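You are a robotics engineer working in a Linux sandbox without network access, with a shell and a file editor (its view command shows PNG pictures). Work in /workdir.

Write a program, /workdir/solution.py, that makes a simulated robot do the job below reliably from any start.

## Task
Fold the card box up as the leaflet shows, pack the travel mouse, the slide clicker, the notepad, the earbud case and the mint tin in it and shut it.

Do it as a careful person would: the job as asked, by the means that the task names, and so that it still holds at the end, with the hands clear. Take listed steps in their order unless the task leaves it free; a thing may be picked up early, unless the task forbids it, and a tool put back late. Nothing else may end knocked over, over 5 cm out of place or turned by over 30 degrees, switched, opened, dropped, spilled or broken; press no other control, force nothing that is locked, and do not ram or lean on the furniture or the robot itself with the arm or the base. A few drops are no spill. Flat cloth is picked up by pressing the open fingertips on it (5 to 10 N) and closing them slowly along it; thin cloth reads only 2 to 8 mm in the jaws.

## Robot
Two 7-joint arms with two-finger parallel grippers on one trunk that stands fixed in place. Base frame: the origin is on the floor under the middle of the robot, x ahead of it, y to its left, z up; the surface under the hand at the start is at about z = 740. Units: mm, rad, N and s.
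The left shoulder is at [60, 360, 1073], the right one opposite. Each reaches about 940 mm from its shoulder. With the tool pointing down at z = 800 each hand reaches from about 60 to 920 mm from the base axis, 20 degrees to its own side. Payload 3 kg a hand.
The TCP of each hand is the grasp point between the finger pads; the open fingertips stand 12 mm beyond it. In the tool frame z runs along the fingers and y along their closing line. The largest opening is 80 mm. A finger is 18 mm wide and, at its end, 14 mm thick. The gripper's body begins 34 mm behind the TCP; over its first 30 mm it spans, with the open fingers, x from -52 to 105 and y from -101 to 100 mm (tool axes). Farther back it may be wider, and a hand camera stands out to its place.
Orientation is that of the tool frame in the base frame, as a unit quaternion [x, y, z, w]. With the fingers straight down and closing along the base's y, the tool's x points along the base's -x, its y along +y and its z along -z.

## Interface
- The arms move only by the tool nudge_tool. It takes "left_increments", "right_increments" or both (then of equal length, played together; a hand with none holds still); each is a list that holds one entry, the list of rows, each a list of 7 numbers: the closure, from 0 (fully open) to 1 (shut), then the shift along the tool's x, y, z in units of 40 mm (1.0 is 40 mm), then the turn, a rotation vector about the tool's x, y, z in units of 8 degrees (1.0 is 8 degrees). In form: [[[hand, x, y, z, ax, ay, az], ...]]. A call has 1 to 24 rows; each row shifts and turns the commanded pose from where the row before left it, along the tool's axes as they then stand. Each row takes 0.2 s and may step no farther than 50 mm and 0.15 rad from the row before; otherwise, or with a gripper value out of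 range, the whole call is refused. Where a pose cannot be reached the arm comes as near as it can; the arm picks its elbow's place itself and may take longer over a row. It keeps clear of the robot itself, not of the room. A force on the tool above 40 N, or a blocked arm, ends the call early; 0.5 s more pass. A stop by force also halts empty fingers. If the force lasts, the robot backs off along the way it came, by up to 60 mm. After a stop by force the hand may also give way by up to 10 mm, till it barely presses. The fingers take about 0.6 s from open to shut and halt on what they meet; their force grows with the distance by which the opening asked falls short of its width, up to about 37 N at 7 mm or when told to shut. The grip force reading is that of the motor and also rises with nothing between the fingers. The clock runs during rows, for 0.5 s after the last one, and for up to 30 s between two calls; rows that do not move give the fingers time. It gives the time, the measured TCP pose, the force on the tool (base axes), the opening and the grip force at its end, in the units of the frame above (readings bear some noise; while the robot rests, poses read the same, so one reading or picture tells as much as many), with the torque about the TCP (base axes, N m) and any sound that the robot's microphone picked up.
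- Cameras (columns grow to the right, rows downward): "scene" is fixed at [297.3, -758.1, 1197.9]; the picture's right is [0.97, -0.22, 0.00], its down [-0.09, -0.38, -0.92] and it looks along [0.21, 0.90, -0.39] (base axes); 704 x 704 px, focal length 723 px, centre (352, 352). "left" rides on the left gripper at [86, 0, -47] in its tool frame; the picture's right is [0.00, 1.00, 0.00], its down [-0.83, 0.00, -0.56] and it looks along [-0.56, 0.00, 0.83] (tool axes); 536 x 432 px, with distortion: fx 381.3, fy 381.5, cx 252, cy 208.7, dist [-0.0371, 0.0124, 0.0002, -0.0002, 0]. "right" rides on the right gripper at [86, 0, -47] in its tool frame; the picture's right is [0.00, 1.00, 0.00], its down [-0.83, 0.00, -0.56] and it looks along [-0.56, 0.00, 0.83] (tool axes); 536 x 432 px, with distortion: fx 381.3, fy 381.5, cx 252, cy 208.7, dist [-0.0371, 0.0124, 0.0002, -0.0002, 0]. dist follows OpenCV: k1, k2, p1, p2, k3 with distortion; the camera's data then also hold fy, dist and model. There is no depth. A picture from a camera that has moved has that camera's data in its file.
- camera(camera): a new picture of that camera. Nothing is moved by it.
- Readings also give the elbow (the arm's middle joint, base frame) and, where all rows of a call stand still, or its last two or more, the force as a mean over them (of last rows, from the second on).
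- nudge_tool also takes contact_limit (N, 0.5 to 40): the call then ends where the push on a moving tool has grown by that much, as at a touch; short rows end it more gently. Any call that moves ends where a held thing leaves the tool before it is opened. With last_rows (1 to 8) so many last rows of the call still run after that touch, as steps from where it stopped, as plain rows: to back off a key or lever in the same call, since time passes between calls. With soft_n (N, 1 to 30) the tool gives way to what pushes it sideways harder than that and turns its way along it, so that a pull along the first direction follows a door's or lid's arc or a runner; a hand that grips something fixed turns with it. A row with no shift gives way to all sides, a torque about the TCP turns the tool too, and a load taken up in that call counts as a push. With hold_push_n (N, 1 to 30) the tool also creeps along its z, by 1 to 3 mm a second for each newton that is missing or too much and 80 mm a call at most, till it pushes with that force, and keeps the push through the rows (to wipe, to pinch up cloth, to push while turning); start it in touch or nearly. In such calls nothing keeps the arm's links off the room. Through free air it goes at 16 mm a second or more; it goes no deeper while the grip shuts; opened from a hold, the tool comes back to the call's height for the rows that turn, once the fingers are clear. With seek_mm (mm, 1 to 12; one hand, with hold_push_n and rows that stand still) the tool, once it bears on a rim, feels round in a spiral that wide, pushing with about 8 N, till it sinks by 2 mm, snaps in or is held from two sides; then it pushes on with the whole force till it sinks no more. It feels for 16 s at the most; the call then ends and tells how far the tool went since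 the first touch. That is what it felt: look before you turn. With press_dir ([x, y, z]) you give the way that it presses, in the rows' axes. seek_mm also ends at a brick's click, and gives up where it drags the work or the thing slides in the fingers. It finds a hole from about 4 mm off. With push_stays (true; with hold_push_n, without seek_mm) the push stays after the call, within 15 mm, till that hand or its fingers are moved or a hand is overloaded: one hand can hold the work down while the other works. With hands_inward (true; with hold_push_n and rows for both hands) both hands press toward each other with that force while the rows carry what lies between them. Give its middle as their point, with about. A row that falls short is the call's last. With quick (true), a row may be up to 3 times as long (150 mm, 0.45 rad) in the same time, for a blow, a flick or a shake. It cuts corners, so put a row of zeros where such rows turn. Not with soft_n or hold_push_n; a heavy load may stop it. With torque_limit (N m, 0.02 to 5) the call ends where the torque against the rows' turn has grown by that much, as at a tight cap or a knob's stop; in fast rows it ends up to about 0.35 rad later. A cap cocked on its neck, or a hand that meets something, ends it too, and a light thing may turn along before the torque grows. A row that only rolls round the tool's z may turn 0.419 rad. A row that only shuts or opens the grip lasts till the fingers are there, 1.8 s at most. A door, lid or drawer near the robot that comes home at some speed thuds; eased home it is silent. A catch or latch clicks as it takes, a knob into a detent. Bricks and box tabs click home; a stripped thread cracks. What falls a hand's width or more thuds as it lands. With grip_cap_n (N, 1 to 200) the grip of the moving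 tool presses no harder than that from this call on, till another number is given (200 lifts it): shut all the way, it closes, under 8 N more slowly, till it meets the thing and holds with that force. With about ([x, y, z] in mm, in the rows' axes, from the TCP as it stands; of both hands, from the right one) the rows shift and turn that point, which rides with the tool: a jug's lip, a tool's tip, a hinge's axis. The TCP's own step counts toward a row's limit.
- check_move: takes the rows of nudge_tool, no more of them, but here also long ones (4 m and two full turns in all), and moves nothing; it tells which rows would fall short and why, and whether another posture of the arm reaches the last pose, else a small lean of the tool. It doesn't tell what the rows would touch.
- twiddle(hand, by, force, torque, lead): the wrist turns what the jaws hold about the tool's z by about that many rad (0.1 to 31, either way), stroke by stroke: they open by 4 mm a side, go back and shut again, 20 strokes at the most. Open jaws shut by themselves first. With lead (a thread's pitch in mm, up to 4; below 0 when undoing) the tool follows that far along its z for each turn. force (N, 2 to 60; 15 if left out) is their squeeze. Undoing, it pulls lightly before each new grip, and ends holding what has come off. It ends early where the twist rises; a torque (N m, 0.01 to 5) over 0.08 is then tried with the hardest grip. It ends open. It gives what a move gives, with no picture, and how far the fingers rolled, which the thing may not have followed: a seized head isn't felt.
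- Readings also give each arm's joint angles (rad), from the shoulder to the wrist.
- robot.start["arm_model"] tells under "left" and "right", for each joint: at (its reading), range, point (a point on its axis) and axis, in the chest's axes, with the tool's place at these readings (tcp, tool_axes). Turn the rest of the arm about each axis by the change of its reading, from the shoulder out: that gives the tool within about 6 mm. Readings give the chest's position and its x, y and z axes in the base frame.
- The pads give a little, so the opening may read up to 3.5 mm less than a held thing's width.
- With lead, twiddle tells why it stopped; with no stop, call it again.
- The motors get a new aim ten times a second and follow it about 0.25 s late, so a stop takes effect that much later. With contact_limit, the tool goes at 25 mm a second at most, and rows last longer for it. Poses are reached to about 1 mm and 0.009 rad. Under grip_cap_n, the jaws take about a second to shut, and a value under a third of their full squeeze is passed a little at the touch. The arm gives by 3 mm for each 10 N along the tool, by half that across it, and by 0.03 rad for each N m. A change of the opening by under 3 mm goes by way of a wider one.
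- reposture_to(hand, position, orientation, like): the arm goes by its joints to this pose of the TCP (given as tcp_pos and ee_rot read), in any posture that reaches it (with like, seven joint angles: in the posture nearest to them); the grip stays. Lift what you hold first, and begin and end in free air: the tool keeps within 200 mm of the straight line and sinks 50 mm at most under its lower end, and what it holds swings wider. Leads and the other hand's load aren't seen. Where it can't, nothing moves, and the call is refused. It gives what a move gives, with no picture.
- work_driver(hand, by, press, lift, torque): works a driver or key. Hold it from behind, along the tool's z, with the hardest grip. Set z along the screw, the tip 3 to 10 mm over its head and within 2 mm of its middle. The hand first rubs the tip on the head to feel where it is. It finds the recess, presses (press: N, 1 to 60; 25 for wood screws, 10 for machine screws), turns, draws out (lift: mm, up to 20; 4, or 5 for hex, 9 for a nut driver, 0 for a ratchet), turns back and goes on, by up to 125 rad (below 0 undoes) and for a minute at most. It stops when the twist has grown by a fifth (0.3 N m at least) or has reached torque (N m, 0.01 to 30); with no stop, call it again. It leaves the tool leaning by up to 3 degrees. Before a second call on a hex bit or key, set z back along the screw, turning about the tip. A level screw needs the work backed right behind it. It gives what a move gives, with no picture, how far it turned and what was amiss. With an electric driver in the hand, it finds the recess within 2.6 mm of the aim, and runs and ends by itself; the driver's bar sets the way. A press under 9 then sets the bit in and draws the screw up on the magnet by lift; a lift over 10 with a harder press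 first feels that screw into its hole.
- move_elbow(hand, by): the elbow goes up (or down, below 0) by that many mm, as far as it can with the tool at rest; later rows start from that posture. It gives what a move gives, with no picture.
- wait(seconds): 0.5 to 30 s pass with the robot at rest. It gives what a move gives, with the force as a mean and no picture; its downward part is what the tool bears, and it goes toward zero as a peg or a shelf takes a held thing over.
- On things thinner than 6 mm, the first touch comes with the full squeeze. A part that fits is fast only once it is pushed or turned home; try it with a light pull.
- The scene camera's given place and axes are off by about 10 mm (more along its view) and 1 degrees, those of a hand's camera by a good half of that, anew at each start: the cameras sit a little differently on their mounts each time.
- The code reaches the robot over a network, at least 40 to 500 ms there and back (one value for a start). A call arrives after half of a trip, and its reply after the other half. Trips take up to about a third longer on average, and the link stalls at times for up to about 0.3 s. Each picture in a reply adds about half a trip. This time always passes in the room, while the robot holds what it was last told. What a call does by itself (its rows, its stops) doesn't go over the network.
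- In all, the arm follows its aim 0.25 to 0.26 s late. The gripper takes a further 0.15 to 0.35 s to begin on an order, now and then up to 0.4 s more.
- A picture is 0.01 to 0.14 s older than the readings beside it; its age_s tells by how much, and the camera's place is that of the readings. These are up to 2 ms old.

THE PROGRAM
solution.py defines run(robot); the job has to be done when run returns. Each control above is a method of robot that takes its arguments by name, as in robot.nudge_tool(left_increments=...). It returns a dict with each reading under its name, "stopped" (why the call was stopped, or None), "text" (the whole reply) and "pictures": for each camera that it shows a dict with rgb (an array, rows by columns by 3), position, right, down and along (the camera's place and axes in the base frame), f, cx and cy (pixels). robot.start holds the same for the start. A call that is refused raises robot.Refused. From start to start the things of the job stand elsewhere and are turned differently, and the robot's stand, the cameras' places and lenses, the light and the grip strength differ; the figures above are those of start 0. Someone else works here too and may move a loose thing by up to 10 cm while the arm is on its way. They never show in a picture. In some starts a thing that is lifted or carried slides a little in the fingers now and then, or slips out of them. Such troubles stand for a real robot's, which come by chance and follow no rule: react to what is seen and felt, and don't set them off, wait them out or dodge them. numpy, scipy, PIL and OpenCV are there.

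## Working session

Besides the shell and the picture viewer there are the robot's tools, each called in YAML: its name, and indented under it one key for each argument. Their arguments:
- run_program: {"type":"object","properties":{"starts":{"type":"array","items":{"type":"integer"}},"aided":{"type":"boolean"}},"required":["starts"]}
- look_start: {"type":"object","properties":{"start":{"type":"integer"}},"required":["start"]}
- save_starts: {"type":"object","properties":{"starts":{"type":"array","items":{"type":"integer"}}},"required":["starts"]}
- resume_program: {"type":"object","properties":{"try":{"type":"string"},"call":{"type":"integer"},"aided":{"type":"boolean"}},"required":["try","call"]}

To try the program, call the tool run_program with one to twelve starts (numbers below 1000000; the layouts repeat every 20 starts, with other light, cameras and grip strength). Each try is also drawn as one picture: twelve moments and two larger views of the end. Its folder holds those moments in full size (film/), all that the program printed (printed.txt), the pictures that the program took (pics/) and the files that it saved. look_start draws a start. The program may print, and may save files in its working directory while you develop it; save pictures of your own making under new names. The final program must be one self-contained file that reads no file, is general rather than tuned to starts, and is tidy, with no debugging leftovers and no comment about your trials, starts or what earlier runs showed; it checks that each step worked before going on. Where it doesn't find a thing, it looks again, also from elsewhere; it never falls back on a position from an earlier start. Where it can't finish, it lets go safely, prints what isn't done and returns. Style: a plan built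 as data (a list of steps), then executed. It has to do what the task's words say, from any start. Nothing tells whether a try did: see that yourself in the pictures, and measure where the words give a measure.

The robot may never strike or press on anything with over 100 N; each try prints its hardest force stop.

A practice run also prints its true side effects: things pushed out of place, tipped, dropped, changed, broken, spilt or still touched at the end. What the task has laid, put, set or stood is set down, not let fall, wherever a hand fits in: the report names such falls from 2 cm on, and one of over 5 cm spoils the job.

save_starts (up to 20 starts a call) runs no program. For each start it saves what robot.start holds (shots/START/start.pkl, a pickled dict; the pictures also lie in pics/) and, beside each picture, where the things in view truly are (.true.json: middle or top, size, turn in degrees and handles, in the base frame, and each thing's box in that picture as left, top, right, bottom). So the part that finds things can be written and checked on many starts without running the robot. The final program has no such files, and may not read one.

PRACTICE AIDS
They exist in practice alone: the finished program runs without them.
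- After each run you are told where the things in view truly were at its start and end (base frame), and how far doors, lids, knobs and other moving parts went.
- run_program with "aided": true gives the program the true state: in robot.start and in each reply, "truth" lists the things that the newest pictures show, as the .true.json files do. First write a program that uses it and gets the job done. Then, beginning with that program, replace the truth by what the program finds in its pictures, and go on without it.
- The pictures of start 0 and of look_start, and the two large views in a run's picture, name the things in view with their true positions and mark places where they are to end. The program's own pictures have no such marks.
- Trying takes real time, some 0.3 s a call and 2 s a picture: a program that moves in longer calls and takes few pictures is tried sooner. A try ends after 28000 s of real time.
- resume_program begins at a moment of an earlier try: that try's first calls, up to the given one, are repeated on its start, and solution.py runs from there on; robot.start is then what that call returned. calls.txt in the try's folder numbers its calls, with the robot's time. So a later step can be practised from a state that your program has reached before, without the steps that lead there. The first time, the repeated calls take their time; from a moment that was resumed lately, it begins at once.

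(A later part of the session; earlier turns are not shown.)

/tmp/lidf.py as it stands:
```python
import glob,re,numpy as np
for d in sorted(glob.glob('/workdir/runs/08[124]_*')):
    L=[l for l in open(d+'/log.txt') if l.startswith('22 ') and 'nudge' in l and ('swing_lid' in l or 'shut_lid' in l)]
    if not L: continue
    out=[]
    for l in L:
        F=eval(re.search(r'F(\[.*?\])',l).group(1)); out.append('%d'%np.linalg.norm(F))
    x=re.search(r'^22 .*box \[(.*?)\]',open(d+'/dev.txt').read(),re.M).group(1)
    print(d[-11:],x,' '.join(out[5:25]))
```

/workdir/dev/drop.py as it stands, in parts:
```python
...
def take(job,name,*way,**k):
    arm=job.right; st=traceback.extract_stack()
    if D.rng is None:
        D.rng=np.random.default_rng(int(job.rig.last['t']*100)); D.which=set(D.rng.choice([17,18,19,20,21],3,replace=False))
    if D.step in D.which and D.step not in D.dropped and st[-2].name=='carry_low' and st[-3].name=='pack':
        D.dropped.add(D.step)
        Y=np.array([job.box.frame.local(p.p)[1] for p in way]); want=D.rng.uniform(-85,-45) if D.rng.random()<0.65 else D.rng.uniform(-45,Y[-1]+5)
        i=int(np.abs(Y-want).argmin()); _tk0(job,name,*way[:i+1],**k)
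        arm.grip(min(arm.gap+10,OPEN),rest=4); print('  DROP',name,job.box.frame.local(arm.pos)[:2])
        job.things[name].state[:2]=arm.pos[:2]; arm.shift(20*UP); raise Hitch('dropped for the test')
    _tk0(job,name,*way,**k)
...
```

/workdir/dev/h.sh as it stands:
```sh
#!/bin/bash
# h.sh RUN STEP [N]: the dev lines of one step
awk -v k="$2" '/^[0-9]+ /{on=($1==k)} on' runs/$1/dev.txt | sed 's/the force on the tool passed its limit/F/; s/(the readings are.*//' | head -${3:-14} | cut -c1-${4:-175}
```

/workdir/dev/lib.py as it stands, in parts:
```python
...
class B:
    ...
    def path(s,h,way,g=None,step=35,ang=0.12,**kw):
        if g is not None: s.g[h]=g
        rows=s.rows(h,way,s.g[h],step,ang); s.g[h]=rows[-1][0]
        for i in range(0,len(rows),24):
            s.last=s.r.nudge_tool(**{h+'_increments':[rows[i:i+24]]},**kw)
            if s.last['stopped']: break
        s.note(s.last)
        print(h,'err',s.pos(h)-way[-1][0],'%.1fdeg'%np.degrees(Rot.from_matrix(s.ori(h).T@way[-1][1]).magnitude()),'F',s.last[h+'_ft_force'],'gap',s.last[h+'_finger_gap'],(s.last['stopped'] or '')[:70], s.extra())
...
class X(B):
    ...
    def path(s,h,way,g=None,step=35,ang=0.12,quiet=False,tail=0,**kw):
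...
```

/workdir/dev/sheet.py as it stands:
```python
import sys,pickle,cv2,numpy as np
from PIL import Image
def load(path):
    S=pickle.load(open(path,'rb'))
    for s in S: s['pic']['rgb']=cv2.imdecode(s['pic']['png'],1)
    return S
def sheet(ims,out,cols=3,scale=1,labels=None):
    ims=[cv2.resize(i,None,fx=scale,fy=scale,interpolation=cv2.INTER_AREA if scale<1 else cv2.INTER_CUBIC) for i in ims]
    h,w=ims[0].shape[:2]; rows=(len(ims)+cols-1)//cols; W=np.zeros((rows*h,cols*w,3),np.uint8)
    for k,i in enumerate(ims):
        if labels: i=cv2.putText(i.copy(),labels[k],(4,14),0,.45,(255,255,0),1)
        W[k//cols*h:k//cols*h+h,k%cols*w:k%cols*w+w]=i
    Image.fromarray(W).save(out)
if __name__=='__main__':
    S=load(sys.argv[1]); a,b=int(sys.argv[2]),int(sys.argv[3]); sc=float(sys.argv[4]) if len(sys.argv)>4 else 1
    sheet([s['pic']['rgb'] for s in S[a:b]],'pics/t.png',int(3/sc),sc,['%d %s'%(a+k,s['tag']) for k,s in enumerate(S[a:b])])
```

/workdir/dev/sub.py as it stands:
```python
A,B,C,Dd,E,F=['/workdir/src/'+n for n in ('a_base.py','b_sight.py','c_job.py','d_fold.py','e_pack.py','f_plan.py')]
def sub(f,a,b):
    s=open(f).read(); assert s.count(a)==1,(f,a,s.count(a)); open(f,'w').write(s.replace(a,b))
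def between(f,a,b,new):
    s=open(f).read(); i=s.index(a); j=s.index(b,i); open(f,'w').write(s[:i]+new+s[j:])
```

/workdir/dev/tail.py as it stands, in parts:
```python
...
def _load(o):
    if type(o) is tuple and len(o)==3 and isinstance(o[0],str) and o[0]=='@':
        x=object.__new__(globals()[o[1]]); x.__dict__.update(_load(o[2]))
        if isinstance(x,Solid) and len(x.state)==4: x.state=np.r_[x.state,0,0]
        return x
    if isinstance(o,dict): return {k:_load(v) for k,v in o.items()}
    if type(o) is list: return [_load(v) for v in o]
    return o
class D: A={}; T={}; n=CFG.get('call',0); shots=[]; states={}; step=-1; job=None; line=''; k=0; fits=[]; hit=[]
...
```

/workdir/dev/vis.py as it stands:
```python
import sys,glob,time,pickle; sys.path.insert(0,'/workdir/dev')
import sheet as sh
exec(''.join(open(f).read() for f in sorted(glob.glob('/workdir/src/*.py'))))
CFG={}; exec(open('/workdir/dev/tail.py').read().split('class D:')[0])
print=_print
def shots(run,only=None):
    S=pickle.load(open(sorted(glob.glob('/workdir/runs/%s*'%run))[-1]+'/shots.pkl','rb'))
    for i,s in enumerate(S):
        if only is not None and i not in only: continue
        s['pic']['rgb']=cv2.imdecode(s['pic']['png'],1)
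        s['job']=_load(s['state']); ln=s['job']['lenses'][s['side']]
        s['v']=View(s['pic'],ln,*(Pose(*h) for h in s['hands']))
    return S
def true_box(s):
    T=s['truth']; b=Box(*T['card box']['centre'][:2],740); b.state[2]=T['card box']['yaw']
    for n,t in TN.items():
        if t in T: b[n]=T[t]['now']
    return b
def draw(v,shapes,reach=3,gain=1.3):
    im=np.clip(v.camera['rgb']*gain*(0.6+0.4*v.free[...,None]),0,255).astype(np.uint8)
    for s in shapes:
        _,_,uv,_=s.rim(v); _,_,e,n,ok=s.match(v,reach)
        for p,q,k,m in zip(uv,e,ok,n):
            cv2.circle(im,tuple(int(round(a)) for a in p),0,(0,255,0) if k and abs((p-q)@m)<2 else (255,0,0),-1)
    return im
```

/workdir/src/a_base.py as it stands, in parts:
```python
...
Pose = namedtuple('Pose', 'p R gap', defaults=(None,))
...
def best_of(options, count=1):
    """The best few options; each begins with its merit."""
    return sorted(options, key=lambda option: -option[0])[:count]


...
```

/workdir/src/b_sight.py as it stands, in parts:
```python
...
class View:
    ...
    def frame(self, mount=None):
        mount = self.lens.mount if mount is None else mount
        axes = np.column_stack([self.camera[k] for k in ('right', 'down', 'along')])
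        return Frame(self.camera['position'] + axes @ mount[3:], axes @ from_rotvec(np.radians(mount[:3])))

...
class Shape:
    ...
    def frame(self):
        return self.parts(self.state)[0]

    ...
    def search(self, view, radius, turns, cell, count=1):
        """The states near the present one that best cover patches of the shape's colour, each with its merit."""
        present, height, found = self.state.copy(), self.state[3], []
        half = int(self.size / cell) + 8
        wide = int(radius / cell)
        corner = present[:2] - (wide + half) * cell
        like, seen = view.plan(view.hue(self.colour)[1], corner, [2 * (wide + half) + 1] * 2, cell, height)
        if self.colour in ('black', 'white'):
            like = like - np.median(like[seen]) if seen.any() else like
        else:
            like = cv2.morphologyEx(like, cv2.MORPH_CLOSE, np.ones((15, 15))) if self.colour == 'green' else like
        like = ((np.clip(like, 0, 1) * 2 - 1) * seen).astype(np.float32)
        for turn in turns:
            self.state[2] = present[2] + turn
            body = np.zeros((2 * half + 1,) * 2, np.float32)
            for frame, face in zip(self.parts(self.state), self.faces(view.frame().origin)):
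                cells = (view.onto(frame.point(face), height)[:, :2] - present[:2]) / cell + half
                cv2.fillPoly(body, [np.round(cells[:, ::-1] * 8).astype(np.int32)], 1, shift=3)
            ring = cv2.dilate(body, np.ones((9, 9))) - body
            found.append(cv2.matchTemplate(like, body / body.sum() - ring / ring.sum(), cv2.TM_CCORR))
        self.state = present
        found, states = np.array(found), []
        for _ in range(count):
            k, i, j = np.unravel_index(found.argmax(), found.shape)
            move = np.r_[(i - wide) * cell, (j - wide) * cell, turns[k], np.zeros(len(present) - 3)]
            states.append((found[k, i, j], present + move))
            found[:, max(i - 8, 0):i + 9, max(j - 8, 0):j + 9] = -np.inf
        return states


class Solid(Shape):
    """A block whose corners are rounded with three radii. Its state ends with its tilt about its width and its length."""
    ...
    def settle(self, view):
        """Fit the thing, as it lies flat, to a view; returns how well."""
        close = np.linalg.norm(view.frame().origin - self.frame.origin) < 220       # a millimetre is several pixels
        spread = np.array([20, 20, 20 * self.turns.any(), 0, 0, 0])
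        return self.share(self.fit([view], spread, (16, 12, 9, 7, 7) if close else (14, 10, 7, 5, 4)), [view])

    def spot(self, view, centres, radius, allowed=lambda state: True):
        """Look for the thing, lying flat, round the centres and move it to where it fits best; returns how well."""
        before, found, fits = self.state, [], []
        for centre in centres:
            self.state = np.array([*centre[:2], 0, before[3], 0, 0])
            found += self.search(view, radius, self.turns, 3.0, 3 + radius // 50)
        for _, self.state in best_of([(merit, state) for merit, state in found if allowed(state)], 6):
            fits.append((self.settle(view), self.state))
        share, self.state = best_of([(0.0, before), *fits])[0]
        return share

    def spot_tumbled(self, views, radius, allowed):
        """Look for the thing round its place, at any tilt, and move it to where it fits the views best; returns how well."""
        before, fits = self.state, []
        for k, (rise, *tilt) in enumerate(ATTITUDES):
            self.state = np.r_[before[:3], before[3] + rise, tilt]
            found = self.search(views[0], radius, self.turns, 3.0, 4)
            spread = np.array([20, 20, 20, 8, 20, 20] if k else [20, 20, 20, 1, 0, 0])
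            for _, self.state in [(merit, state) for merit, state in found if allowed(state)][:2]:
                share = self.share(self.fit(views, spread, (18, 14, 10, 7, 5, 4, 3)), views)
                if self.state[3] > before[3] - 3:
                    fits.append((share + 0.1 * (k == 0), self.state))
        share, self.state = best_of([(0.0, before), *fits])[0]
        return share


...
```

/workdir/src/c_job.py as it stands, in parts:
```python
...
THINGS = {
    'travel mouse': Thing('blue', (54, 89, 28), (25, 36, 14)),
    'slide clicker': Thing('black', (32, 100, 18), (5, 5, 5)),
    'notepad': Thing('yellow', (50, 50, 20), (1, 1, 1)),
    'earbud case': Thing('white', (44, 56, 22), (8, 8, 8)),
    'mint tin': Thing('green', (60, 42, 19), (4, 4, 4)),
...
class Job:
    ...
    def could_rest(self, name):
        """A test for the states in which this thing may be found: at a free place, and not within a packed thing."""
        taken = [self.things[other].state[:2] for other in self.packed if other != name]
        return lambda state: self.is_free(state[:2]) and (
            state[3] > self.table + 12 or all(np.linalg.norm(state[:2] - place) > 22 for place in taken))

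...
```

```bash
cd /workdir; cat > /tmp/t72.py <<'EOF'
import sys; sys.path.insert(0,'dev')
from vis import *
np.set_printoptions(precision=1,suppress=True,linewidth=200)
S=shots('088_start72',only=range(10,18)); rng=np.random.default_rng(0)
for i in (10,11,17):
    s=S[i]; j=s['job']; v=s['v']; t=s['truth']['earbud case']
    job=object.__new__(Job); job.__dict__.update(j); r=[]
    for k in range(6):
        so=Solid(*THINGS['earbud case'],j['table']); a=so.spot(v,[v.frame().origin+rng.uniform(-6,6,3)],270,job.could_rest('earbud case'))
        r.append('%.2f/%.0f'%(a,np.linalg.norm(so.state[:2]-t['centre'][:2])))
    print(i,*r,job.leaflet.origin)
EOF
python3 /tmp/t72.py; cat > /tmp/ed.py <<'EOF'
exec(open('/workdir/dev/sub.py').read())
sub(B,"3 + radius // 50)","3 + radius // 15)")
sub(B,"self.search(views[0], radius, self.turns, 3.0, 4)","self.search(views[0], radius, self.turns, 3.0, 8)")
EOF
python3 /tmp/ed.py; python3 /tmp/t72.py
```

```text
10 0.90/1 0.75/2 0.90/1 0.69/5 0.90/1 0.67/5 [627.5 150.  741.2]
11 0.47/137 0.47/137 0.51/129 0.47/137 0.47/137 0.47/137 [627.5 150.  741.2]
17 0.69/5 0.70/5 0.70/5 0.70/5 0.69/5 0.69/5 [627.5 150.  741.2]
10 0.90/1 0.75/2 0.90/1 0.69/5 0.90/1 0.67/5 [627.5 150.  741.2]
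11 0.47/137 0.47/137 0.51/129 0.47/137 0.47/137 0.47/137 [627.5 150.  741.2]
17 0.69/5 0.70/5 0.70/5 0.70/5 0.69/5 0.69/5 [627.5 150.  741.2]
```

```bash
cd /workdir; cat > /tmp/ed.py <<'EOF'
exec(open('/workdir/dev/sub.py').read())
sub(B,"like = ((np.clip(like, 0, 1) * 2 - 1) * seen).astype(np.float32)","like = ((np.clip(like, 0, 2 if self.colour == 'white' else 1) * 2 - 1) * seen).astype(np.float32)")
sub(B,"""        share, self.state = best_of([(0.0, before), *fits])[0]
        return share

    def spot_tumbled""","""        share, self.state = best_of([(0.0, before), *fits])[0]
        if 0.4 < share < 0.85:                  # the fit may have stopped short
            fits.append((self.settle(view), self.state))
            share, self.state = best_of(fits)[0]
        return share

    def spot_tumbled""")
EOF
python3 /tmp/ed.py; python3 /tmp/t72.py; cat > /tmp/reg.py <<'EOF'
import sys; sys.path.insert(0,'dev')
from vis import *
from vis import _load
old={}; exec(''.join(open(f).read() for f in sorted(glob.glob('/workdir/dev/src_087/*.py'))),old)
res={n:[] for n in ('earbud case','slide clicker')}
for d in sorted(glob.glob('runs/08[1248]_*')):
    S=pickle.load(open(d+'/shots.pkl','rb')); n=0
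    for s in S:
        if s['side']!='right' or s['tag'].split('/')[0] not in ('0','9') or not s['state']['rolls']: continue
        n+=1
        if n>3: break
        j=_load(s['state']); pic=dict(s['pic']); pic['rgb']=cv2.imdecode(pic['png'],1); job=object.__new__(Job); job.__dict__.update(j)
        for name in res:
            t=s['truth'].get(name); r=[]
            if not t: continue
            for g in (old,globals()):
                v=g['View'](pic,j['lenses']['right'],*(Pose(*h) for h in s['hands'])); so=g['Solid'](*THINGS[name],j['table'])
                a=so.spot(v,[v.frame().origin],270,job.could_rest(name)); r+=[a,np.linalg.norm(so.state[:2]-t['centre'][:2])]
            res[name].append(r)
for name,R in res.items():
    R=np.array(R); print(name,len(R),*['%s: >.8 %d, >.7 %d, false>.7 %d, worst false %.2f;'%(k,((R[:,i]>.8)&(R[:,i+1]<4)).sum(),((R[:,i]>.7)&(R[:,i+1]<6)).sum(),((R[:,i]>.7)&(R[:,i+1]>10)).sum(),R[R[:,i+1]>15,i].max(initial=0)) for k,i in (('old',0),('new',2))])
EOF
timeout 560 python3 /tmp/reg.py
```

```text
10 0.90/1 0.90/1 0.90/1 0.89/1 0.90/1 0.90/1 [627.5 150.  741.2]
11 1.00/1 1.00/1 1.00/1 1.00/1 1.00/1 1.00/1 [627.5 150.  741.2]
17 0.70/5 0.70/5 0.70/5 0.70/5 0.69/5 0.70/5 [627.5 150.  741.2]
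earbud case 110 old: >.8 72, >.7 79, false>.7 1, worst false 0.60; new: >.8 84, >.7 90, false>.7 1, worst false 0.60;
slide clicker 110 old: >.8 94, >.7 99, false>.7 0, worst false 0.42; new: >.8 95, >.7 99, false>.7 0, worst false 0.42;
```

```bash
cd /workdir; sed -i "s/08\[124\]_/088_/; s/out\[5:25\]/out[5:28]/" /tmp/lidf.py; python3 /tmp/lidf.py | cut -c1-120; cat > /tmp/ed.py <<'EOF'
exec(open('/workdir/dev/sub.py').read())
f='/workdir/dev/drop.py'
sub(f,"D.which=set(D.rng.choice([17,18,19,20,21],3,replace=False))","D.which={18}|set(D.rng.choice([19,20,21],1,replace=False))")
sub(f,"        i=int(np.abs(Y-want)","        if D.step==18: want=D.rng.uniform(-72,-62)\n        i=int(np.abs(Y-want)")
EOF
python3 /tmp/ed.py; python3 dev/build.py extra=dev/drop.py
```

```text
088_start45 400 147  -2 2 2 1 4 11 15 20 22 21 21 21 21 22 22 25 25 26 28 28 30 28 25 0
088_start47 462  65  -1 2 2 3 5 9 13 18 19 18 18 18 18 22 21 22 19 19 18 20 18 21 22 1
088_start57 414 105   0 2 5 4 10 15 20 25 26 25 26 26 26 26 26 24 26 27 26 26 24 24 23 1
088_start62 512 169   0 3 3 1 5 8 14 19 18 19 19 19 18 18 18 21 19 20 19 18 20 19 19 1
088_start72 402 194   0 2 4 4 11 17 22 29 28 24 24 24 25 23 23 25 23 27 29 29 27 26 27 1
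```

run_program:
  starts: [50,58,60,65,67,69]
  aided: true

```text
start 50: the program ran to its end; ended at 1128 s after 481 calls; force stops 2, the hardest at 40 N; side effects: none; picture: runs/089_start50/film.png
truly, at the start (base frame, mm): card box middle [549.0, 168.0, 741.0], turned 8.0 degrees; travel mouse middle [509.0, -123.0, 754.0], turned 71.0 degrees; card box inside top [548.0, 170.0, 743.0], turned 8.0 degrees; slide clicker middle [582.0, -250.0, 749.0], turned 136.0 degrees; notepad middle [680.0, -200.0, 750.0], turned -14.0 degrees; earbud case middle [647.0, -71.0, 751.0], turned 41.0 degrees; mint tin middle [770.0, -204.0, 749.0], turned 34.0 degrees; blue bag roll middle [505.0, -375.0, 822.0], turned -90.0 degrees; black bag roll middle [600.0, -375.0, 822.0], turned -90.0 degrees; green bag roll middle [695.0, -375.0, 822.0], turned -90.0 degrees; card box right side middle [668.0, 185.0, 741.0], turned to 0.0 degrees (shut 90.0, open 0.0); card box right front ear middle [684.0, 79.0, 741.0], turned to -0.0 degrees (shut 90.0, open 0.0); rod middle [600.0, -463.0, 760.0], turned -90.0 degrees; card box front wall middle [564.0, 63.0, 741.0], turned to -0.0 degrees (shut 90.0, open 0.0); card box right back ear middle [653.0, 290.0, 741.0], turned to 0.0 degrees (shut 90.0, open 0.0); box leaflet middle [876.0, 134.0, 873.0], turned -86.0 degrees
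truly, at the end (base frame, mm): card box middle [565.0, 94.0, 742.0], turned -11.0 degrees; travel mouse middle [509.0, -123.0, 754.0], turned 71.0 degrees; card box inside top [565.0, 96.0, 743.0], turned -11.0 degrees; slide clicker middle [582.0, -250.0, 749.0], turned 136.0 degrees; notepad middle [680.0, -200.0, 750.0], turned -14.0 degrees; earbud case middle [647.0, -71.0, 751.0], turned 41.0 degrees; mint tin middle [770.0, -204.0, 749.0], turned 34.0 degrees; blue bag roll middle [505.0, -375.0, 822.0], turned -90.0 degrees; black bag roll middle [600.0, -375.0, 822.0], turned -90.0 degrees; card box left lid wing middle [500.0, 321.0, 753.0], turned to 38.2 degrees (shut 90.0, open 0.0); card box lid flap middle [622.0, 393.0, 742.0], turned to 0.5 degrees (shut 90.0, open 0.0); green bag roll middle [695.0, -375.0, 822.0], turned -90.0 degrees; rod middle [600.0, -463.0, 760.0], turned -90.0 degrees; card box lid middle [604.0, 298.0, 741.0], turned to 0.0 degrees (shut 90.0, open 0.0); card box wall top middle [550.0, 17.0, 791.0], turned to 87.2 degrees (shut 90.0, open 0.0); card box left front ear middle [484.0, 30.0, 766.0], turned to 89.6 degrees (shut 90.0, open 0.0)
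truly, parts that move: card box right side turns from 90 (shut) to 0 (open) degrees: 0 at the start, 0 to 143.4 on the way, 89.1 at the end; card box right front ear turns from 90 (shut) to 0 (open) degrees: -0 at the start, -15.9 to 149.3 on the way, 89.6 at the end; card box front wall turns from 90 (shut) to 0 (open) degrees: -0 at the start, -1.1 to 90.7 on the way, 89.4 at the end; card box right back ear turns from 90 (shut) to 0 (open) degrees: 0 at the start, -16.2 to 148.9 on the way, 84.4 at the end; card box wall top turns from 90 (shut) to 0 (open) degrees: -0 at the start, -0.1 to 87.5 on the way, 87.2 at the end; card box back wall turns from 90 (shut) to 0 (open) degrees: -0 at the start, -1.1 to 3.6 on the way, -0 at the end; card box inner wall turns from 90 (shut) to 0 (open) degrees: 0 at the start, 0 to 122.7 on the way, 91.9 at the end; card box left side turns from 90 (shut) to 0 (open) degrees: 0 at the start, 0 to 145.9 on the way, 89.1 at the end
UNDONE ['set the near wing square'] step 14 hitches [14, 14, 14, 14, 14, 14, 14]

start 58: the program ran to its end; ended at 1339 s after 684 calls; force stops 3, the hardest at 40 N; side effects: none; picture: runs/089_start58/film.png
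truly, at the start (base frame, mm): card box middle [594.0, 66.0, 741.0], turned 23.0 degrees; travel mouse middle [533.0, -205.0, 754.0], turned 46.0 degrees; card box inside top [593.0, 68.0, 743.0], turned 23.0 degrees; slide clicker middle [564.0, -334.0, 749.0], turned 49.0 degrees; notepad middle [777.0, -332.0, 750.0], turned -76.0 degrees; earbud case middle [697.0, -255.0, 751.0], turned -102.0 degrees; mint tin middle [780.0, -240.0, 749.0], turned 33.0 degrees; black bag roll middle [600.0, -475.0, 822.0], turned -90.0 degrees; blue bag roll middle [505.0, -475.0, 822.0], turned -90.0 degrees; card box right back ear middle [663.0, 211.0, 741.0], turned to 0.0 degrees (shut 90.0, open 0.0); card box right side middle [705.0, 114.0, 741.0], turned to 0.0 degrees (shut 90.0, open 0.0); green bag roll middle [695.0, -475.0, 822.0], turned -90.0 degrees; card box back wall middle [552.0, 164.0, 741.0], turned to 0.0 degrees (shut 90.0, open 0.0); card box right lid wing middle [613.0, 303.0, 741.0], turned to 0.0 degrees (shut 90.0, open 0.0); box leaflet middle [879.0, 79.0, 873.0], turned -91.0 degrees; card box lid middle [512.0, 257.0, 741.0], turned to 0.0 degrees (shut 90.0, open 0.0)
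truly, at the end (base frame, mm): card box middle [511.0, -29.0, 741.0], turned -1.0 degrees; travel mouse middle [452.0, -42.0, 757.0], turned -2.0 degrees; card box wall top middle [510.0, -108.0, 791.0], turned to 88.9 degrees (shut 90.0, open 0.0); blue bag roll middle [505.0, -475.0, 822.0], turned -90.0 degrees; card box front wall middle [510.0, -111.0, 766.0], turned to 89.5 degrees (shut 90.0, open 0.0); card box lid flap middle [510.0, -100.0, 772.0], turned to 86.2 degrees (shut 90.0, open 0.0); card box inner wall middle [510.0, -105.0, 767.0], turned to 91.6 degrees (shut 90.0, open 0.0); black bag roll middle [600.0, -475.0, 822.0], turned -90.0 degrees; card box left lid wing middle [419.0, -24.0, 772.0], turned to 90.5 degrees (shut 90.0, open 0.0); card box left side middle [414.0, -28.0, 766.0], turned to 89.2 degrees (shut 90.0, open 0.0); card box lid middle [511.0, -22.0, 791.0], turned to 92.0 degrees (shut 90.0, open 0.0); card box right side middle [608.0, -31.0, 766.0], turned to 89.2 degrees (shut 90.0, open 0.0); card box left back ear middle [443.0, 50.0, 766.0], turned to 89.4 degrees (shut 90.0, open 0.0); green bag roll middle [695.0, -475.0, 822.0], turned -90.0 degrees; card box back wall middle [512.0, 53.0, 766.0], turned to 87.4 degrees (shut 90.0, open 0.0); rod middle [600.0, -563.0, 760.0], turned -90.0 degrees
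truly, parts that move: card box right back ear turns from 90 (shut) to 0 (open) degrees: 0 at the start, -23.1 to 147.8 on the way, 89.4 at the end; card box right side turns from 90 (shut) to 0 (open) degrees: 0 at the start, 0 to 146.3 on the way, 89.2 at the end; card box back wall turns from 90 (shut) to 0 (open) degrees: 0 at the start, -1.9 to 90.5 on the way, 87.4 at the end; card box right lid wing turns from 90 (shut) to 0 (open) degrees: 0 at the start, 0 to 153.4 on the way, 89.5 at the end; card box lid turns from 90 (shut) to 0 (open) degrees: 0 at the start, -3.5 to 92.1 on the way, 92 at the end; card box right front ear turns from 90 (shut) to 0 (open) degrees: -0 at the start, -22.8 to 150 on the way, 89.6 at the end; card box front wall turns from 90 (shut) to 0 (open) degrees: -0 at the start, -2.4 to 92.4 on the way, 89.5 at the end; card box left back ear turns from 90 (shut) to 0 (open) degrees: 0 at the start, -0.7 to 149.2 on the way, 89.4 at the end
UNDONE [] step 23 hitches [14, 18, 20]

start 60: the program ran to its end; ended at 1369 s after 683 calls; force stops 0; side effects: none; picture: runs/089_start60/film.png
truly, at the start (base frame, mm): card box middle [408.0, 200.0, 741.0], turned 5.0 degrees; travel mouse middle [330.0, -77.0, 754.0], turned -62.0 degrees; card box inside top [407.0, 201.0, 743.0], turned 5.0 degrees; slide clicker middle [443.0, -216.0, 749.0], turned 157.0 degrees; notepad middle [320.0, -202.0, 750.0], turned -15.0 degrees; earbud case middle [676.0, -76.0, 751.0], turned 56.0 degrees; mint tin middle [521.0, -29.0, 749.0], turned 162.0 degrees; box leaflet middle [702.0, 209.0, 873.0], turned -81.0 degrees; card box right back ear middle [520.0, 315.0, 741.0], turned to 0.0 degrees (shut 90.0, open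 0.0); card box right side middle [528.0, 209.0, 741.0], turned to 0.0 degrees (shut 90.0, open 0.0); black bag roll middle [450.0, -325.0, 822.0], turned -90.0 degrees; green bag roll middle [545.0, -325.0, 822.0], turned -90.0 degrees; blue bag roll middle [355.0, -325.0, 822.0], turned -90.0 degrees; card box right lid wing middle [501.0, 418.0, 741.0], turned to 0.0 degrees (shut 90.0, open 0.0); card box right front ear middle [537.0, 102.0, 741.0], turned to -0.0 degrees (shut 90.0, open 0.0); card box back wall middle [399.0, 306.0, 741.0], turned to -0.0 degrees (shut 90.0, open 0.0)
truly, at the end (base frame, mm): card box middle [396.0, 137.0, 741.0], turned 0.0 degrees; blue bag roll middle [355.0, -325.0, 822.0], turned -90.0 degrees; black bag roll middle [450.0, -325.0, 822.0], turned -90.0 degrees; green bag roll middle [545.0, -325.0, 822.0], turned -90.0 degrees; rod middle [450.0, -414.0, 760.0], turned -90.0 degrees; rod middle [450.0, -454.0, 760.0], turned -90.0 degrees; rod rest middle [450.0, -455.0, 751.0], turned 0.0 degrees; rod middle [450.0, -494.0, 760.0], turned -90.0 degrees; card box back wall middle [396.0, 219.0, 766.0], turned to 87.4 degrees (shut 90.0, open 0.0); card box wall top middle [397.0, 58.0, 791.0], turned to 88.9 degrees (shut 90.0, open 0.0); card box left back ear middle [327.0, 215.0, 766.0], turned to 89.4 degrees (shut 90.0, open 0.0); card box front wall middle [397.0, 55.0, 766.0], turned to 89.5 degrees (shut 90.0, open 0.0); card box inner wall middle [397.0, 61.0, 767.0], turned to 91.7 degrees (shut 90.0, open 0.0); card box lid middle [396.0, 144.0, 791.0], turned to 92.3 degrees (shut 90.0, open 0.0)
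truly, parts that move: card box right back ear turns from 90 (shut) to 0 (open) degrees: 0 at the start, -20.9 to 148.8 on the way, 89.4 at the end; card box right side turns from 90 (shut) to 0 (open) degrees: 0 at the start, 0 to 145.4 on the way, 89.2 at the end; card box right lid wing turns from 90 (shut) to 0 (open) degrees: 0 at the start, 0 to 150.9 on the way, 88.4 at the end; card box right front ear turns from 90 (shut) to 0 (open) degrees: -0 at the start, -20.6 to 148.8 on the way, 89.6 at the end; card box back wall turns from 90 (shut) to 0 (open) degrees: -0 at the start, -1.3 to 90.5 on the way, 87.4 at the end; card box lid turns from 90 (shut) to 0 (open) degrees: 0 at the start, -3.8 to 92.3 on the way, 92.3 at the end; card box left side turns from 90 (shut) to 0 (open) degrees: 0 at the start, 0 to 146.9 on the way, 89.1 at the end; card box front wall turns from 90 (shut) to 0 (open) degrees: -0 at the start, -0.5 to 90.9 on the way, 89.5 at the end
UNDONE [] step 23 hitches [18, 19, 19]

start 65: the program ran to its end; ended at 1577 s after 673 calls; force stops 0; side effects: none; picture: runs/089_start65/film.png
truly, at the start (base frame, mm): card box middle [403.0, 245.0, 741.0], turned 1.0 degrees; travel mouse middle [349.0, -58.0, 754.0], turned -131.0 degrees; card box inside top [403.0, 246.0, 743.0], turned 1.0 degrees; slide clicker middle [423.0, -198.0, 749.0], turned -30.0 degrees; notepad middle [573.0, -109.0, 750.0], turned 119.0 degrees; earbud case middle [481.0, -22.0, 751.0], turned -95.0 degrees; mint tin middle [587.0, -232.0, 749.0], turned -98.0 degrees; green bag roll middle [545.0, -325.0, 822.0], turned -90.0 degrees; black bag roll middle [450.0, -325.0, 822.0], turned -90.0 degrees; box leaflet middle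 [723.0, 274.0, 873.0], turned -94.0 degrees; card box right side middle [524.0, 247.0, 741.0], turned to 0.0 degrees (shut 90.0, open 0.0); card box right back ear middle [522.0, 352.0, 741.0], turned to 0.0 degrees (shut 90.0, open 0.0); card box right front ear middle [526.0, 139.0, 741.0], turned to -0.0 degrees (shut 90.0, open 0.0); card box back wall middle [401.0, 351.0, 741.0], turned to -0.0 degrees (shut 90.0, open 0.0); blue bag roll middle [355.0, -325.0, 822.0], turned -90.0 degrees; card box front wall middle [405.0, 138.0, 741.0], turned to -0.0 degrees (shut 90.0, open 0.0)
truly, at the end (base frame, mm): card box middle [398.0, 143.0, 741.0], turned -1.0 degrees; blue bag roll middle [355.0, -325.0, 822.0], turned -90.0 degrees; black bag roll middle [450.0, -325.0, 822.0], turned -90.0 degrees; green bag roll middle [545.0, -325.0, 822.0], turned -90.0 degrees; rod middle [450.0, -414.0, 760.0], turned -90.0 degrees; rod middle [450.0, -454.0, 760.0], turned -90.0 degrees; rod rest middle [450.0, -455.0, 751.0], turned 0.0 degrees; rod middle [450.0, -494.0, 760.0], turned -90.0 degrees; card box back wall middle [399.0, 226.0, 766.0], turned to 87.7 degrees (shut 90.0, open 0.0); card box wall top middle [397.0, 65.0, 791.0], turned to 88.9 degrees (shut 90.0, open 0.0); card box front wall middle [397.0, 61.0, 766.0], turned to 89.5 degrees (shut 90.0, open 0.0); card box inner wall middle [397.0, 68.0, 767.0], turned to 91.5 degrees (shut 90.0, open 0.0); box leaflet middle [724.0, 274.0, 873.0], turned -94.0 degrees; card box lid middle [398.0, 150.0, 790.0], turned to 92.4 degrees (shut 90.0, open 0.0)
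truly, parts that move: card box right side turns from 90 (shut) to 0 (open) degrees: 0 at the start, 0 to 149.3 on the way, 89.2 at the end; card box right back ear turns from 90 (shut) to 0 (open) degrees: 0 at the start, -31.8 to 148.5 on the way, 89.4 at the end; card box right front ear turns from 90 (shut) to 0 (open) degrees: -0 at the start, -31.3 to 149.9 on the way, 89.6 at the end; card box back wall turns from 90 (shut) to 0 (open) degrees: -0 at the start, -1.2 to 90.5 on the way, 87.7 at the end; card box front wall turns from 90 (shut) to 0 (open) degrees: -0 at the start, -0.3 to 90.6 on the way, 89.5 at the end; card box left side turns from 90 (shut) to 0 (open) degrees: 0 at the start, 0 to 147.7 on the way, 89.2 at the end; card box left back ear turns from 90 (shut) to 0 (open) degrees: 0 at the start, -11 to 147.7 on the way, 89.4 at the end; card box left lid wing turns from 90 (shut) to 0 (open) degrees: 0 at the start, 0 to 151 on the way, 88.9 at the end
UNDONE [] step 23 hitches [18, 21]

start 67: the program ran to its end; ended at 1230 s after 627 calls; force stops 0; side effects: none; picture: runs/089_start67/film.png
truly, at the start (base frame, mm): card box middle [496.0, 174.0, 741.0], turned -17.0 degrees; travel mouse middle [425.0, -165.0, 754.0], turned -122.0 degrees; card box inside top [497.0, 175.0, 743.0], turned -17.0 degrees; slide clicker middle [592.0, -202.0, 749.0], turned 170.0 degrees; notepad middle [673.0, -107.0, 750.0], turned 51.0 degrees; earbud case middle [539.0, -107.0, 751.0], turned -174.0 degrees; mint tin middle [678.0, -190.0, 749.0], turned -159.0 degrees; blue bag roll middle [455.0, -375.0, 822.0], turned -90.0 degrees; black bag roll middle [550.0, -375.0, 822.0], turned -90.0 degrees; green bag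 roll middle [645.0, -375.0, 822.0], turned -90.0 degrees; rod middle [550.0, -463.0, 760.0], turned -90.0 degrees; card box back wall middle [528.0, 275.0, 741.0], turned to -0.0 degrees (shut 90.0, open 0.0); rod middle [550.0, -503.0, 760.0], turned -90.0 degrees; card box right back ear middle [643.0, 239.0, 741.0], turned to 0.0 degrees (shut 90.0, open 0.0); rod rest middle [550.0, -505.0, 751.0], turned 0.0 degrees; card box lid middle [557.0, 372.0, 741.0], turned to 0.0 degrees (shut 90.0, open 0.0)
truly, at the end (base frame, mm): card box middle [464.0, 73.0, 741.0], turned -1.0 degrees; blue bag roll middle [455.0, -375.0, 822.0], turned -90.0 degrees; black bag roll middle [550.0, -375.0, 822.0], turned -90.0 degrees; green bag roll middle [645.0, -375.0, 822.0], turned -90.0 degrees; card box wall top middle [463.0, -5.0, 791.0], turned to 89.0 degrees (shut 90.0, open 0.0); rod middle [550.0, -463.0, 760.0], turned -90.0 degrees; card box front wall middle [463.0, -8.0, 766.0], turned to 89.5 degrees (shut 90.0, open 0.0); card box inner wall middle [463.0, -2.0, 767.0], turned to 91.5 degrees (shut 90.0, open 0.0); rod middle [550.0, -503.0, 760.0], turned -90.0 degrees; rod rest middle [550.0, -505.0, 751.0], turned 0.0 degrees; rod middle [550.0, -543.0, 760.0], turned -90.0 degrees; card box lid middle [464.0, 80.0, 790.0], turned to 92.6 degrees (shut 90.0, open 0.0); card box left lid wing middle [373.0, 79.0, 772.0], turned to 93.0 degrees (shut 90.0, open 0.0); card box left side middle [367.0, 75.0, 766.0], turned to 89.2 degrees (shut 90.0, open 0.0); card box back wall middle [465.0, 156.0, 766.0], turned to 87.4 degrees (shut 90.0, open 0.0)
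truly, parts that move: card box back wall turns from 90 (shut) to 0 (open) degrees: -0 at the start, -3.8 to 90.5 on the way, 87.4 at the end; card box right back ear turns from 90 (shut) to 0 (open) degrees: 0 at the start, -20.7 to 149.5 on the way, 89.4 at the end; card box lid turns from 90 (shut) to 0 (open) degrees: 0 at the start, -3.7 to 92.6 on the way, 92.6 at the end; card box right side turns from 90 (shut) to 0 (open) degrees: 0 at the start, 0 to 145.3 on the way, 89.2 at the end; card box right lid wing turns from 90 (shut) to 0 (open) degrees: 0 at the start, 0 to 152.6 on the way, 89.4 at the end; card box left back ear turns from 90 (shut) to 0 (open) degrees: 0 at the start, -0.5 to 147.2 on the way, 89.4 at the end; card box left side turns from 90 (shut) to 0 (open) degrees: 0 at the start, 0 to 140.6 on the way, 89.2 at the end; card box left lid wing turns from 90 (shut) to 0 (open) degrees: 0 at the start, 0 to 156.9 on the way, 93 at the end
UNDONE [] step 23 hitches [14, 18, 20]

start 69: the program ran to its end; ended at 1457 s after 710 calls; force stops 4, the hardest at 45 N; side effects: left mints was dropped, not set down; mint tin was let fall 6 cm into its place; picture: runs/089_start69/film.png
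truly, at the start (base frame, mm): card box middle [511.0, 233.0, 741.0], turned 30.0 degrees; travel mouse middle [441.0, -65.0, 754.0], turned 73.0 degrees; card box inside top [510.0, 234.0, 743.0], turned 30.0 degrees; slide clicker middle [630.0, -67.0, 749.0], turned 24.0 degrees; notepad middle [509.0, -196.0, 750.0], turned -55.0 degrees; earbud case middle [711.0, -244.0, 751.0], turned -139.0 degrees; mint tin middle [602.0, -227.0, 749.0], turned -158.0 degrees; green bag roll middle [645.0, -325.0, 822.0], turned -90.0 degrees; black bag roll middle [550.0, -325.0, 822.0], turned -90.0 degrees; blue bag roll middle [455.0, -325.0, 822.0], turned -90.0 degrees; box leaflet middle [816.0, 180.0, 873.0], turned -95.0 degrees; rod middle [550.0, -413.0, 760.0], turned -90.0 degrees; card box right front ear middle [669.0, 200.0, 741.0], turned to -0.0 degrees (shut 90.0, open 0.0); card box right side middle [616.0, 293.0, 741.0], turned to 0.0 degrees (shut 90.0, open 0.0); rod middle [550.0, -453.0, 760.0], turned -90.0 degrees; card box front wall middle [564.0, 140.0, 741.0], turned to -0.0 degrees (shut 90.0, open 0.0)
truly, at the end (base frame, mm): card box middle [464.0, 120.0, 741.0], turned -2.0 degrees; blue bag roll middle [455.0, -325.0, 822.0], turned -90.0 degrees; black bag roll middle [550.0, -325.0, 822.0], turned -90.0 degrees; green bag roll middle [645.0, -325.0, 822.0], turned -90.0 degrees; rod middle [550.0, -413.0, 760.0], turned -90.0 degrees; rod middle [550.0, -453.0, 760.0], turned -90.0 degrees; rod rest middle [550.0, -455.0, 751.0], turned 0.0 degrees; rod middle [550.0, -493.0, 760.0], turned -90.0 degrees; card box wall top middle [462.0, 42.0, 791.0], turned to 89.5 degrees (shut 90.0, open 0.0); card box left back ear middle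 [397.0, 201.0, 766.0], turned to 89.4 degrees (shut 90.0, open 0.0); card box back wall middle [467.0, 203.0, 766.0], turned to 87.4 degrees (shut 90.0, open 0.0); card box front wall middle [462.0, 39.0, 766.0], turned to 89.5 degrees (shut 90.0, open 0.0); card box inner wall middle [462.0, 45.0, 766.0], turned to 91.0 degrees (shut 90.0, open 0.0)
truly, parts that move: card box right front ear turns from 90 (shut) to 0 (open) degrees: -0 at the start, -24 to 150.1 on the way, 89.6 at the end; card box right side turns from 90 (shut) to 0 (open) degrees: 0 at the start, -0.9 to 146.7 on the way, 89.2 at the end; card box front wall turns from 90 (shut) to 0 (open) degrees: -0 at the start, -1.5 to 98.7 on the way, 89.5 at the end; card box wall top turns from 90 (shut) to 0 (open) degrees: -0 at the start, -0.2 to 89.5 on the way, 89.5 at the end; card box inner wall turns from 90 (shut) to 0 (open) degrees: 0 at the start, 0 to 124.3 on the way, 91 at the end; card box right back ear turns from 90 (shut) to 0 (open) degrees: 0 at the start, -24.4 to 147.2 on the way, 89.4 at the end; card box back wall turns from 90 (shut) to 0 (open) degrees: -0 at the start, -2.1 to 90.5 on the way, 87.4 at the end; card box left side turns from 90 (shut) to 0 (open) degrees: 0 at the start, 0 to 140.4 on the way, 89.2 at the end
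UNDONE [] step 23 hitches [3, 10, 18, 21]
```

```bash
cd /workdir; python3 dev/build.py final; dev/h.sh 089_start50 13 8 150; dev/h.sh 089_start50 14 34 150; grep -h "^set the near wing\|^raise the near wing" runs/089_start50/dev.txt | sort | uniq -c | cut -c1-150; for s in 58 60 65 67 69; do echo == $s; dev/h.sh 089_start$s 18 200 200 | grep "tumbled\|topple\|lift_out\|DROP\|drawn" | sed 's/tilt [0-9]* \[[^]]*\] true/true/; s/err.*call/call/' | cut -c1-90 | head -5; done
```

```text
13 raise the near wing call 304 t=703 box [494 100   1]
  see#28  0.99 0.91 0.99 0.99 moved [-8 -3 -1] nw=52 (49) | wt83 iw96 nw49
14 set the near wing square call 326 t=749 box [542 103  -1]
   ! 335 set_square:1185 row 5 (right hand): F at 40
   ! 340 set_square:1185 row 2 (right hand): F at 40
  see#29  1.00 0.91 0.99 1.00 moved [ 19 -12 -11] nw=36 (38) | wt87 iw92 nw38
HITCH 351 []
    . 351  box 0,0,2,0,0 
set the near wing square: the near wing stands at only 36 degrees
  see#30  0.98 0.92 0.98 0.99 moved [0 0 0] nw=37 (38) | 
14 set the near wing square call 356 t=814 box [561  92 -11]
  see#31  0.99 0.93 0.99 0.99 moved [1 0 0] nw=37 (39) | 
HITCH 373 []
    . 373  box 0,1,2,0,0 
set the near wing square: the near wing stands at only 37 degrees
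  see#32  0.98 0.92 0.98 0.99 moved [0 1 0] nw=36 (39) | 
14 set the near wing square call 378 t=868 box [562  92 -11]
  see#33  0.99 0.92 0.98 0.99 moved [0 0 0] nw=37 (39) | 
HITCH 393 []
    . 393  box -0,1,2,0,0 
set the near wing square: the near wing stands at only 37 degrees
  see#34  0.99 0.93 0.99 0.99 moved [0 0 0] nw=36 (39) | 
14 set the near wing square call 398 t=920 box [562  92 -11]
  see#35  0.99 0.92 0.98 0.98 moved [0 0 0] nw=37 (39) | 
HITCH 416 []
    . 416  box -0,1,2,0,0 
set the near wing square: the near wing stands at only 37 degrees
  see#36  0.99 0.92 0.99 0.99 moved [0 0 0] nw=37 (39) | 
14 set the near wing square call 421 t=975 box [563  92 -11]
  see#37  0.99 0.92 0.98 0.99 moved [1 1 0] nw=37 (39) | 
HITCH 437 []
    . 437  box -0,1,2,-0,0 
set the near wing square: the near wing stands at only 37 degrees
  see#38  0.99 0.92 0.99 0.99 moved [0 0 0] nw=37 (39) | 
14 set the near wing square call 442 t=1028 box [564  93 -11]
  see#39  0.98 0.92 0.98 0.98 moved [1 0 0] nw=37 (39) | 
      1 set the near wing square: the near wing stands at only 36 degrees
      6 set the near wing square: the near wing stands at only 37 degrees
== 58
  DROP slide clicker [  5.9 -71.5]
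  tumbled#47 True 0.97 true [ 23.6 -45.3  11.8] yaw -83.0 tilt 180 z [ 3. 21.] call 488
  drawn clear slide clicker [12.5 21.7]
== 60
  drawn clear slide clicker [-12.5  21.7]
  DROP slide clicker [ -1.3 -62. ]
  tumbled#45 True 0.81 true [ 17.1 -42.   18.8] yaw 87.0 tilt 90 z [ 3. 35.] call 472
  drawn clear slide clicker [19.2 16.1]
== 65
  DROP slide clicker [ -5.6 -63.5]
  tumbled#42 True 0.72 true [  5.9 -43.7  18.8] yaw -81.0 tilt 90 z [ 3. 35.] call 465
  drawn clear slide clicker [34.5 28.9]
== 67
  DROP slide clicker [ 43.2 -77.3]
  tumbled#43 True 1.04 true [  28.  -145.4    8.9] yaw 94.0 tilt 180 z [ 0. 18.] call 457
== 69
  DROP slide clicker [ 73.8 -67.1]
  tumbled#45 True 0.78 true [ 49.2 -31.2  34.9] yaw 58.0 tilt 30 z [ 3. 68.] call 502
  lift_out room 1.9 [ 47.9 -31.8  41.1] gap 50
  tumbled#49 True 1.08 true [  48.7 -189.2    8.9] yaw 26.0 tilt 0 z [ 0. 18.] call 524
```

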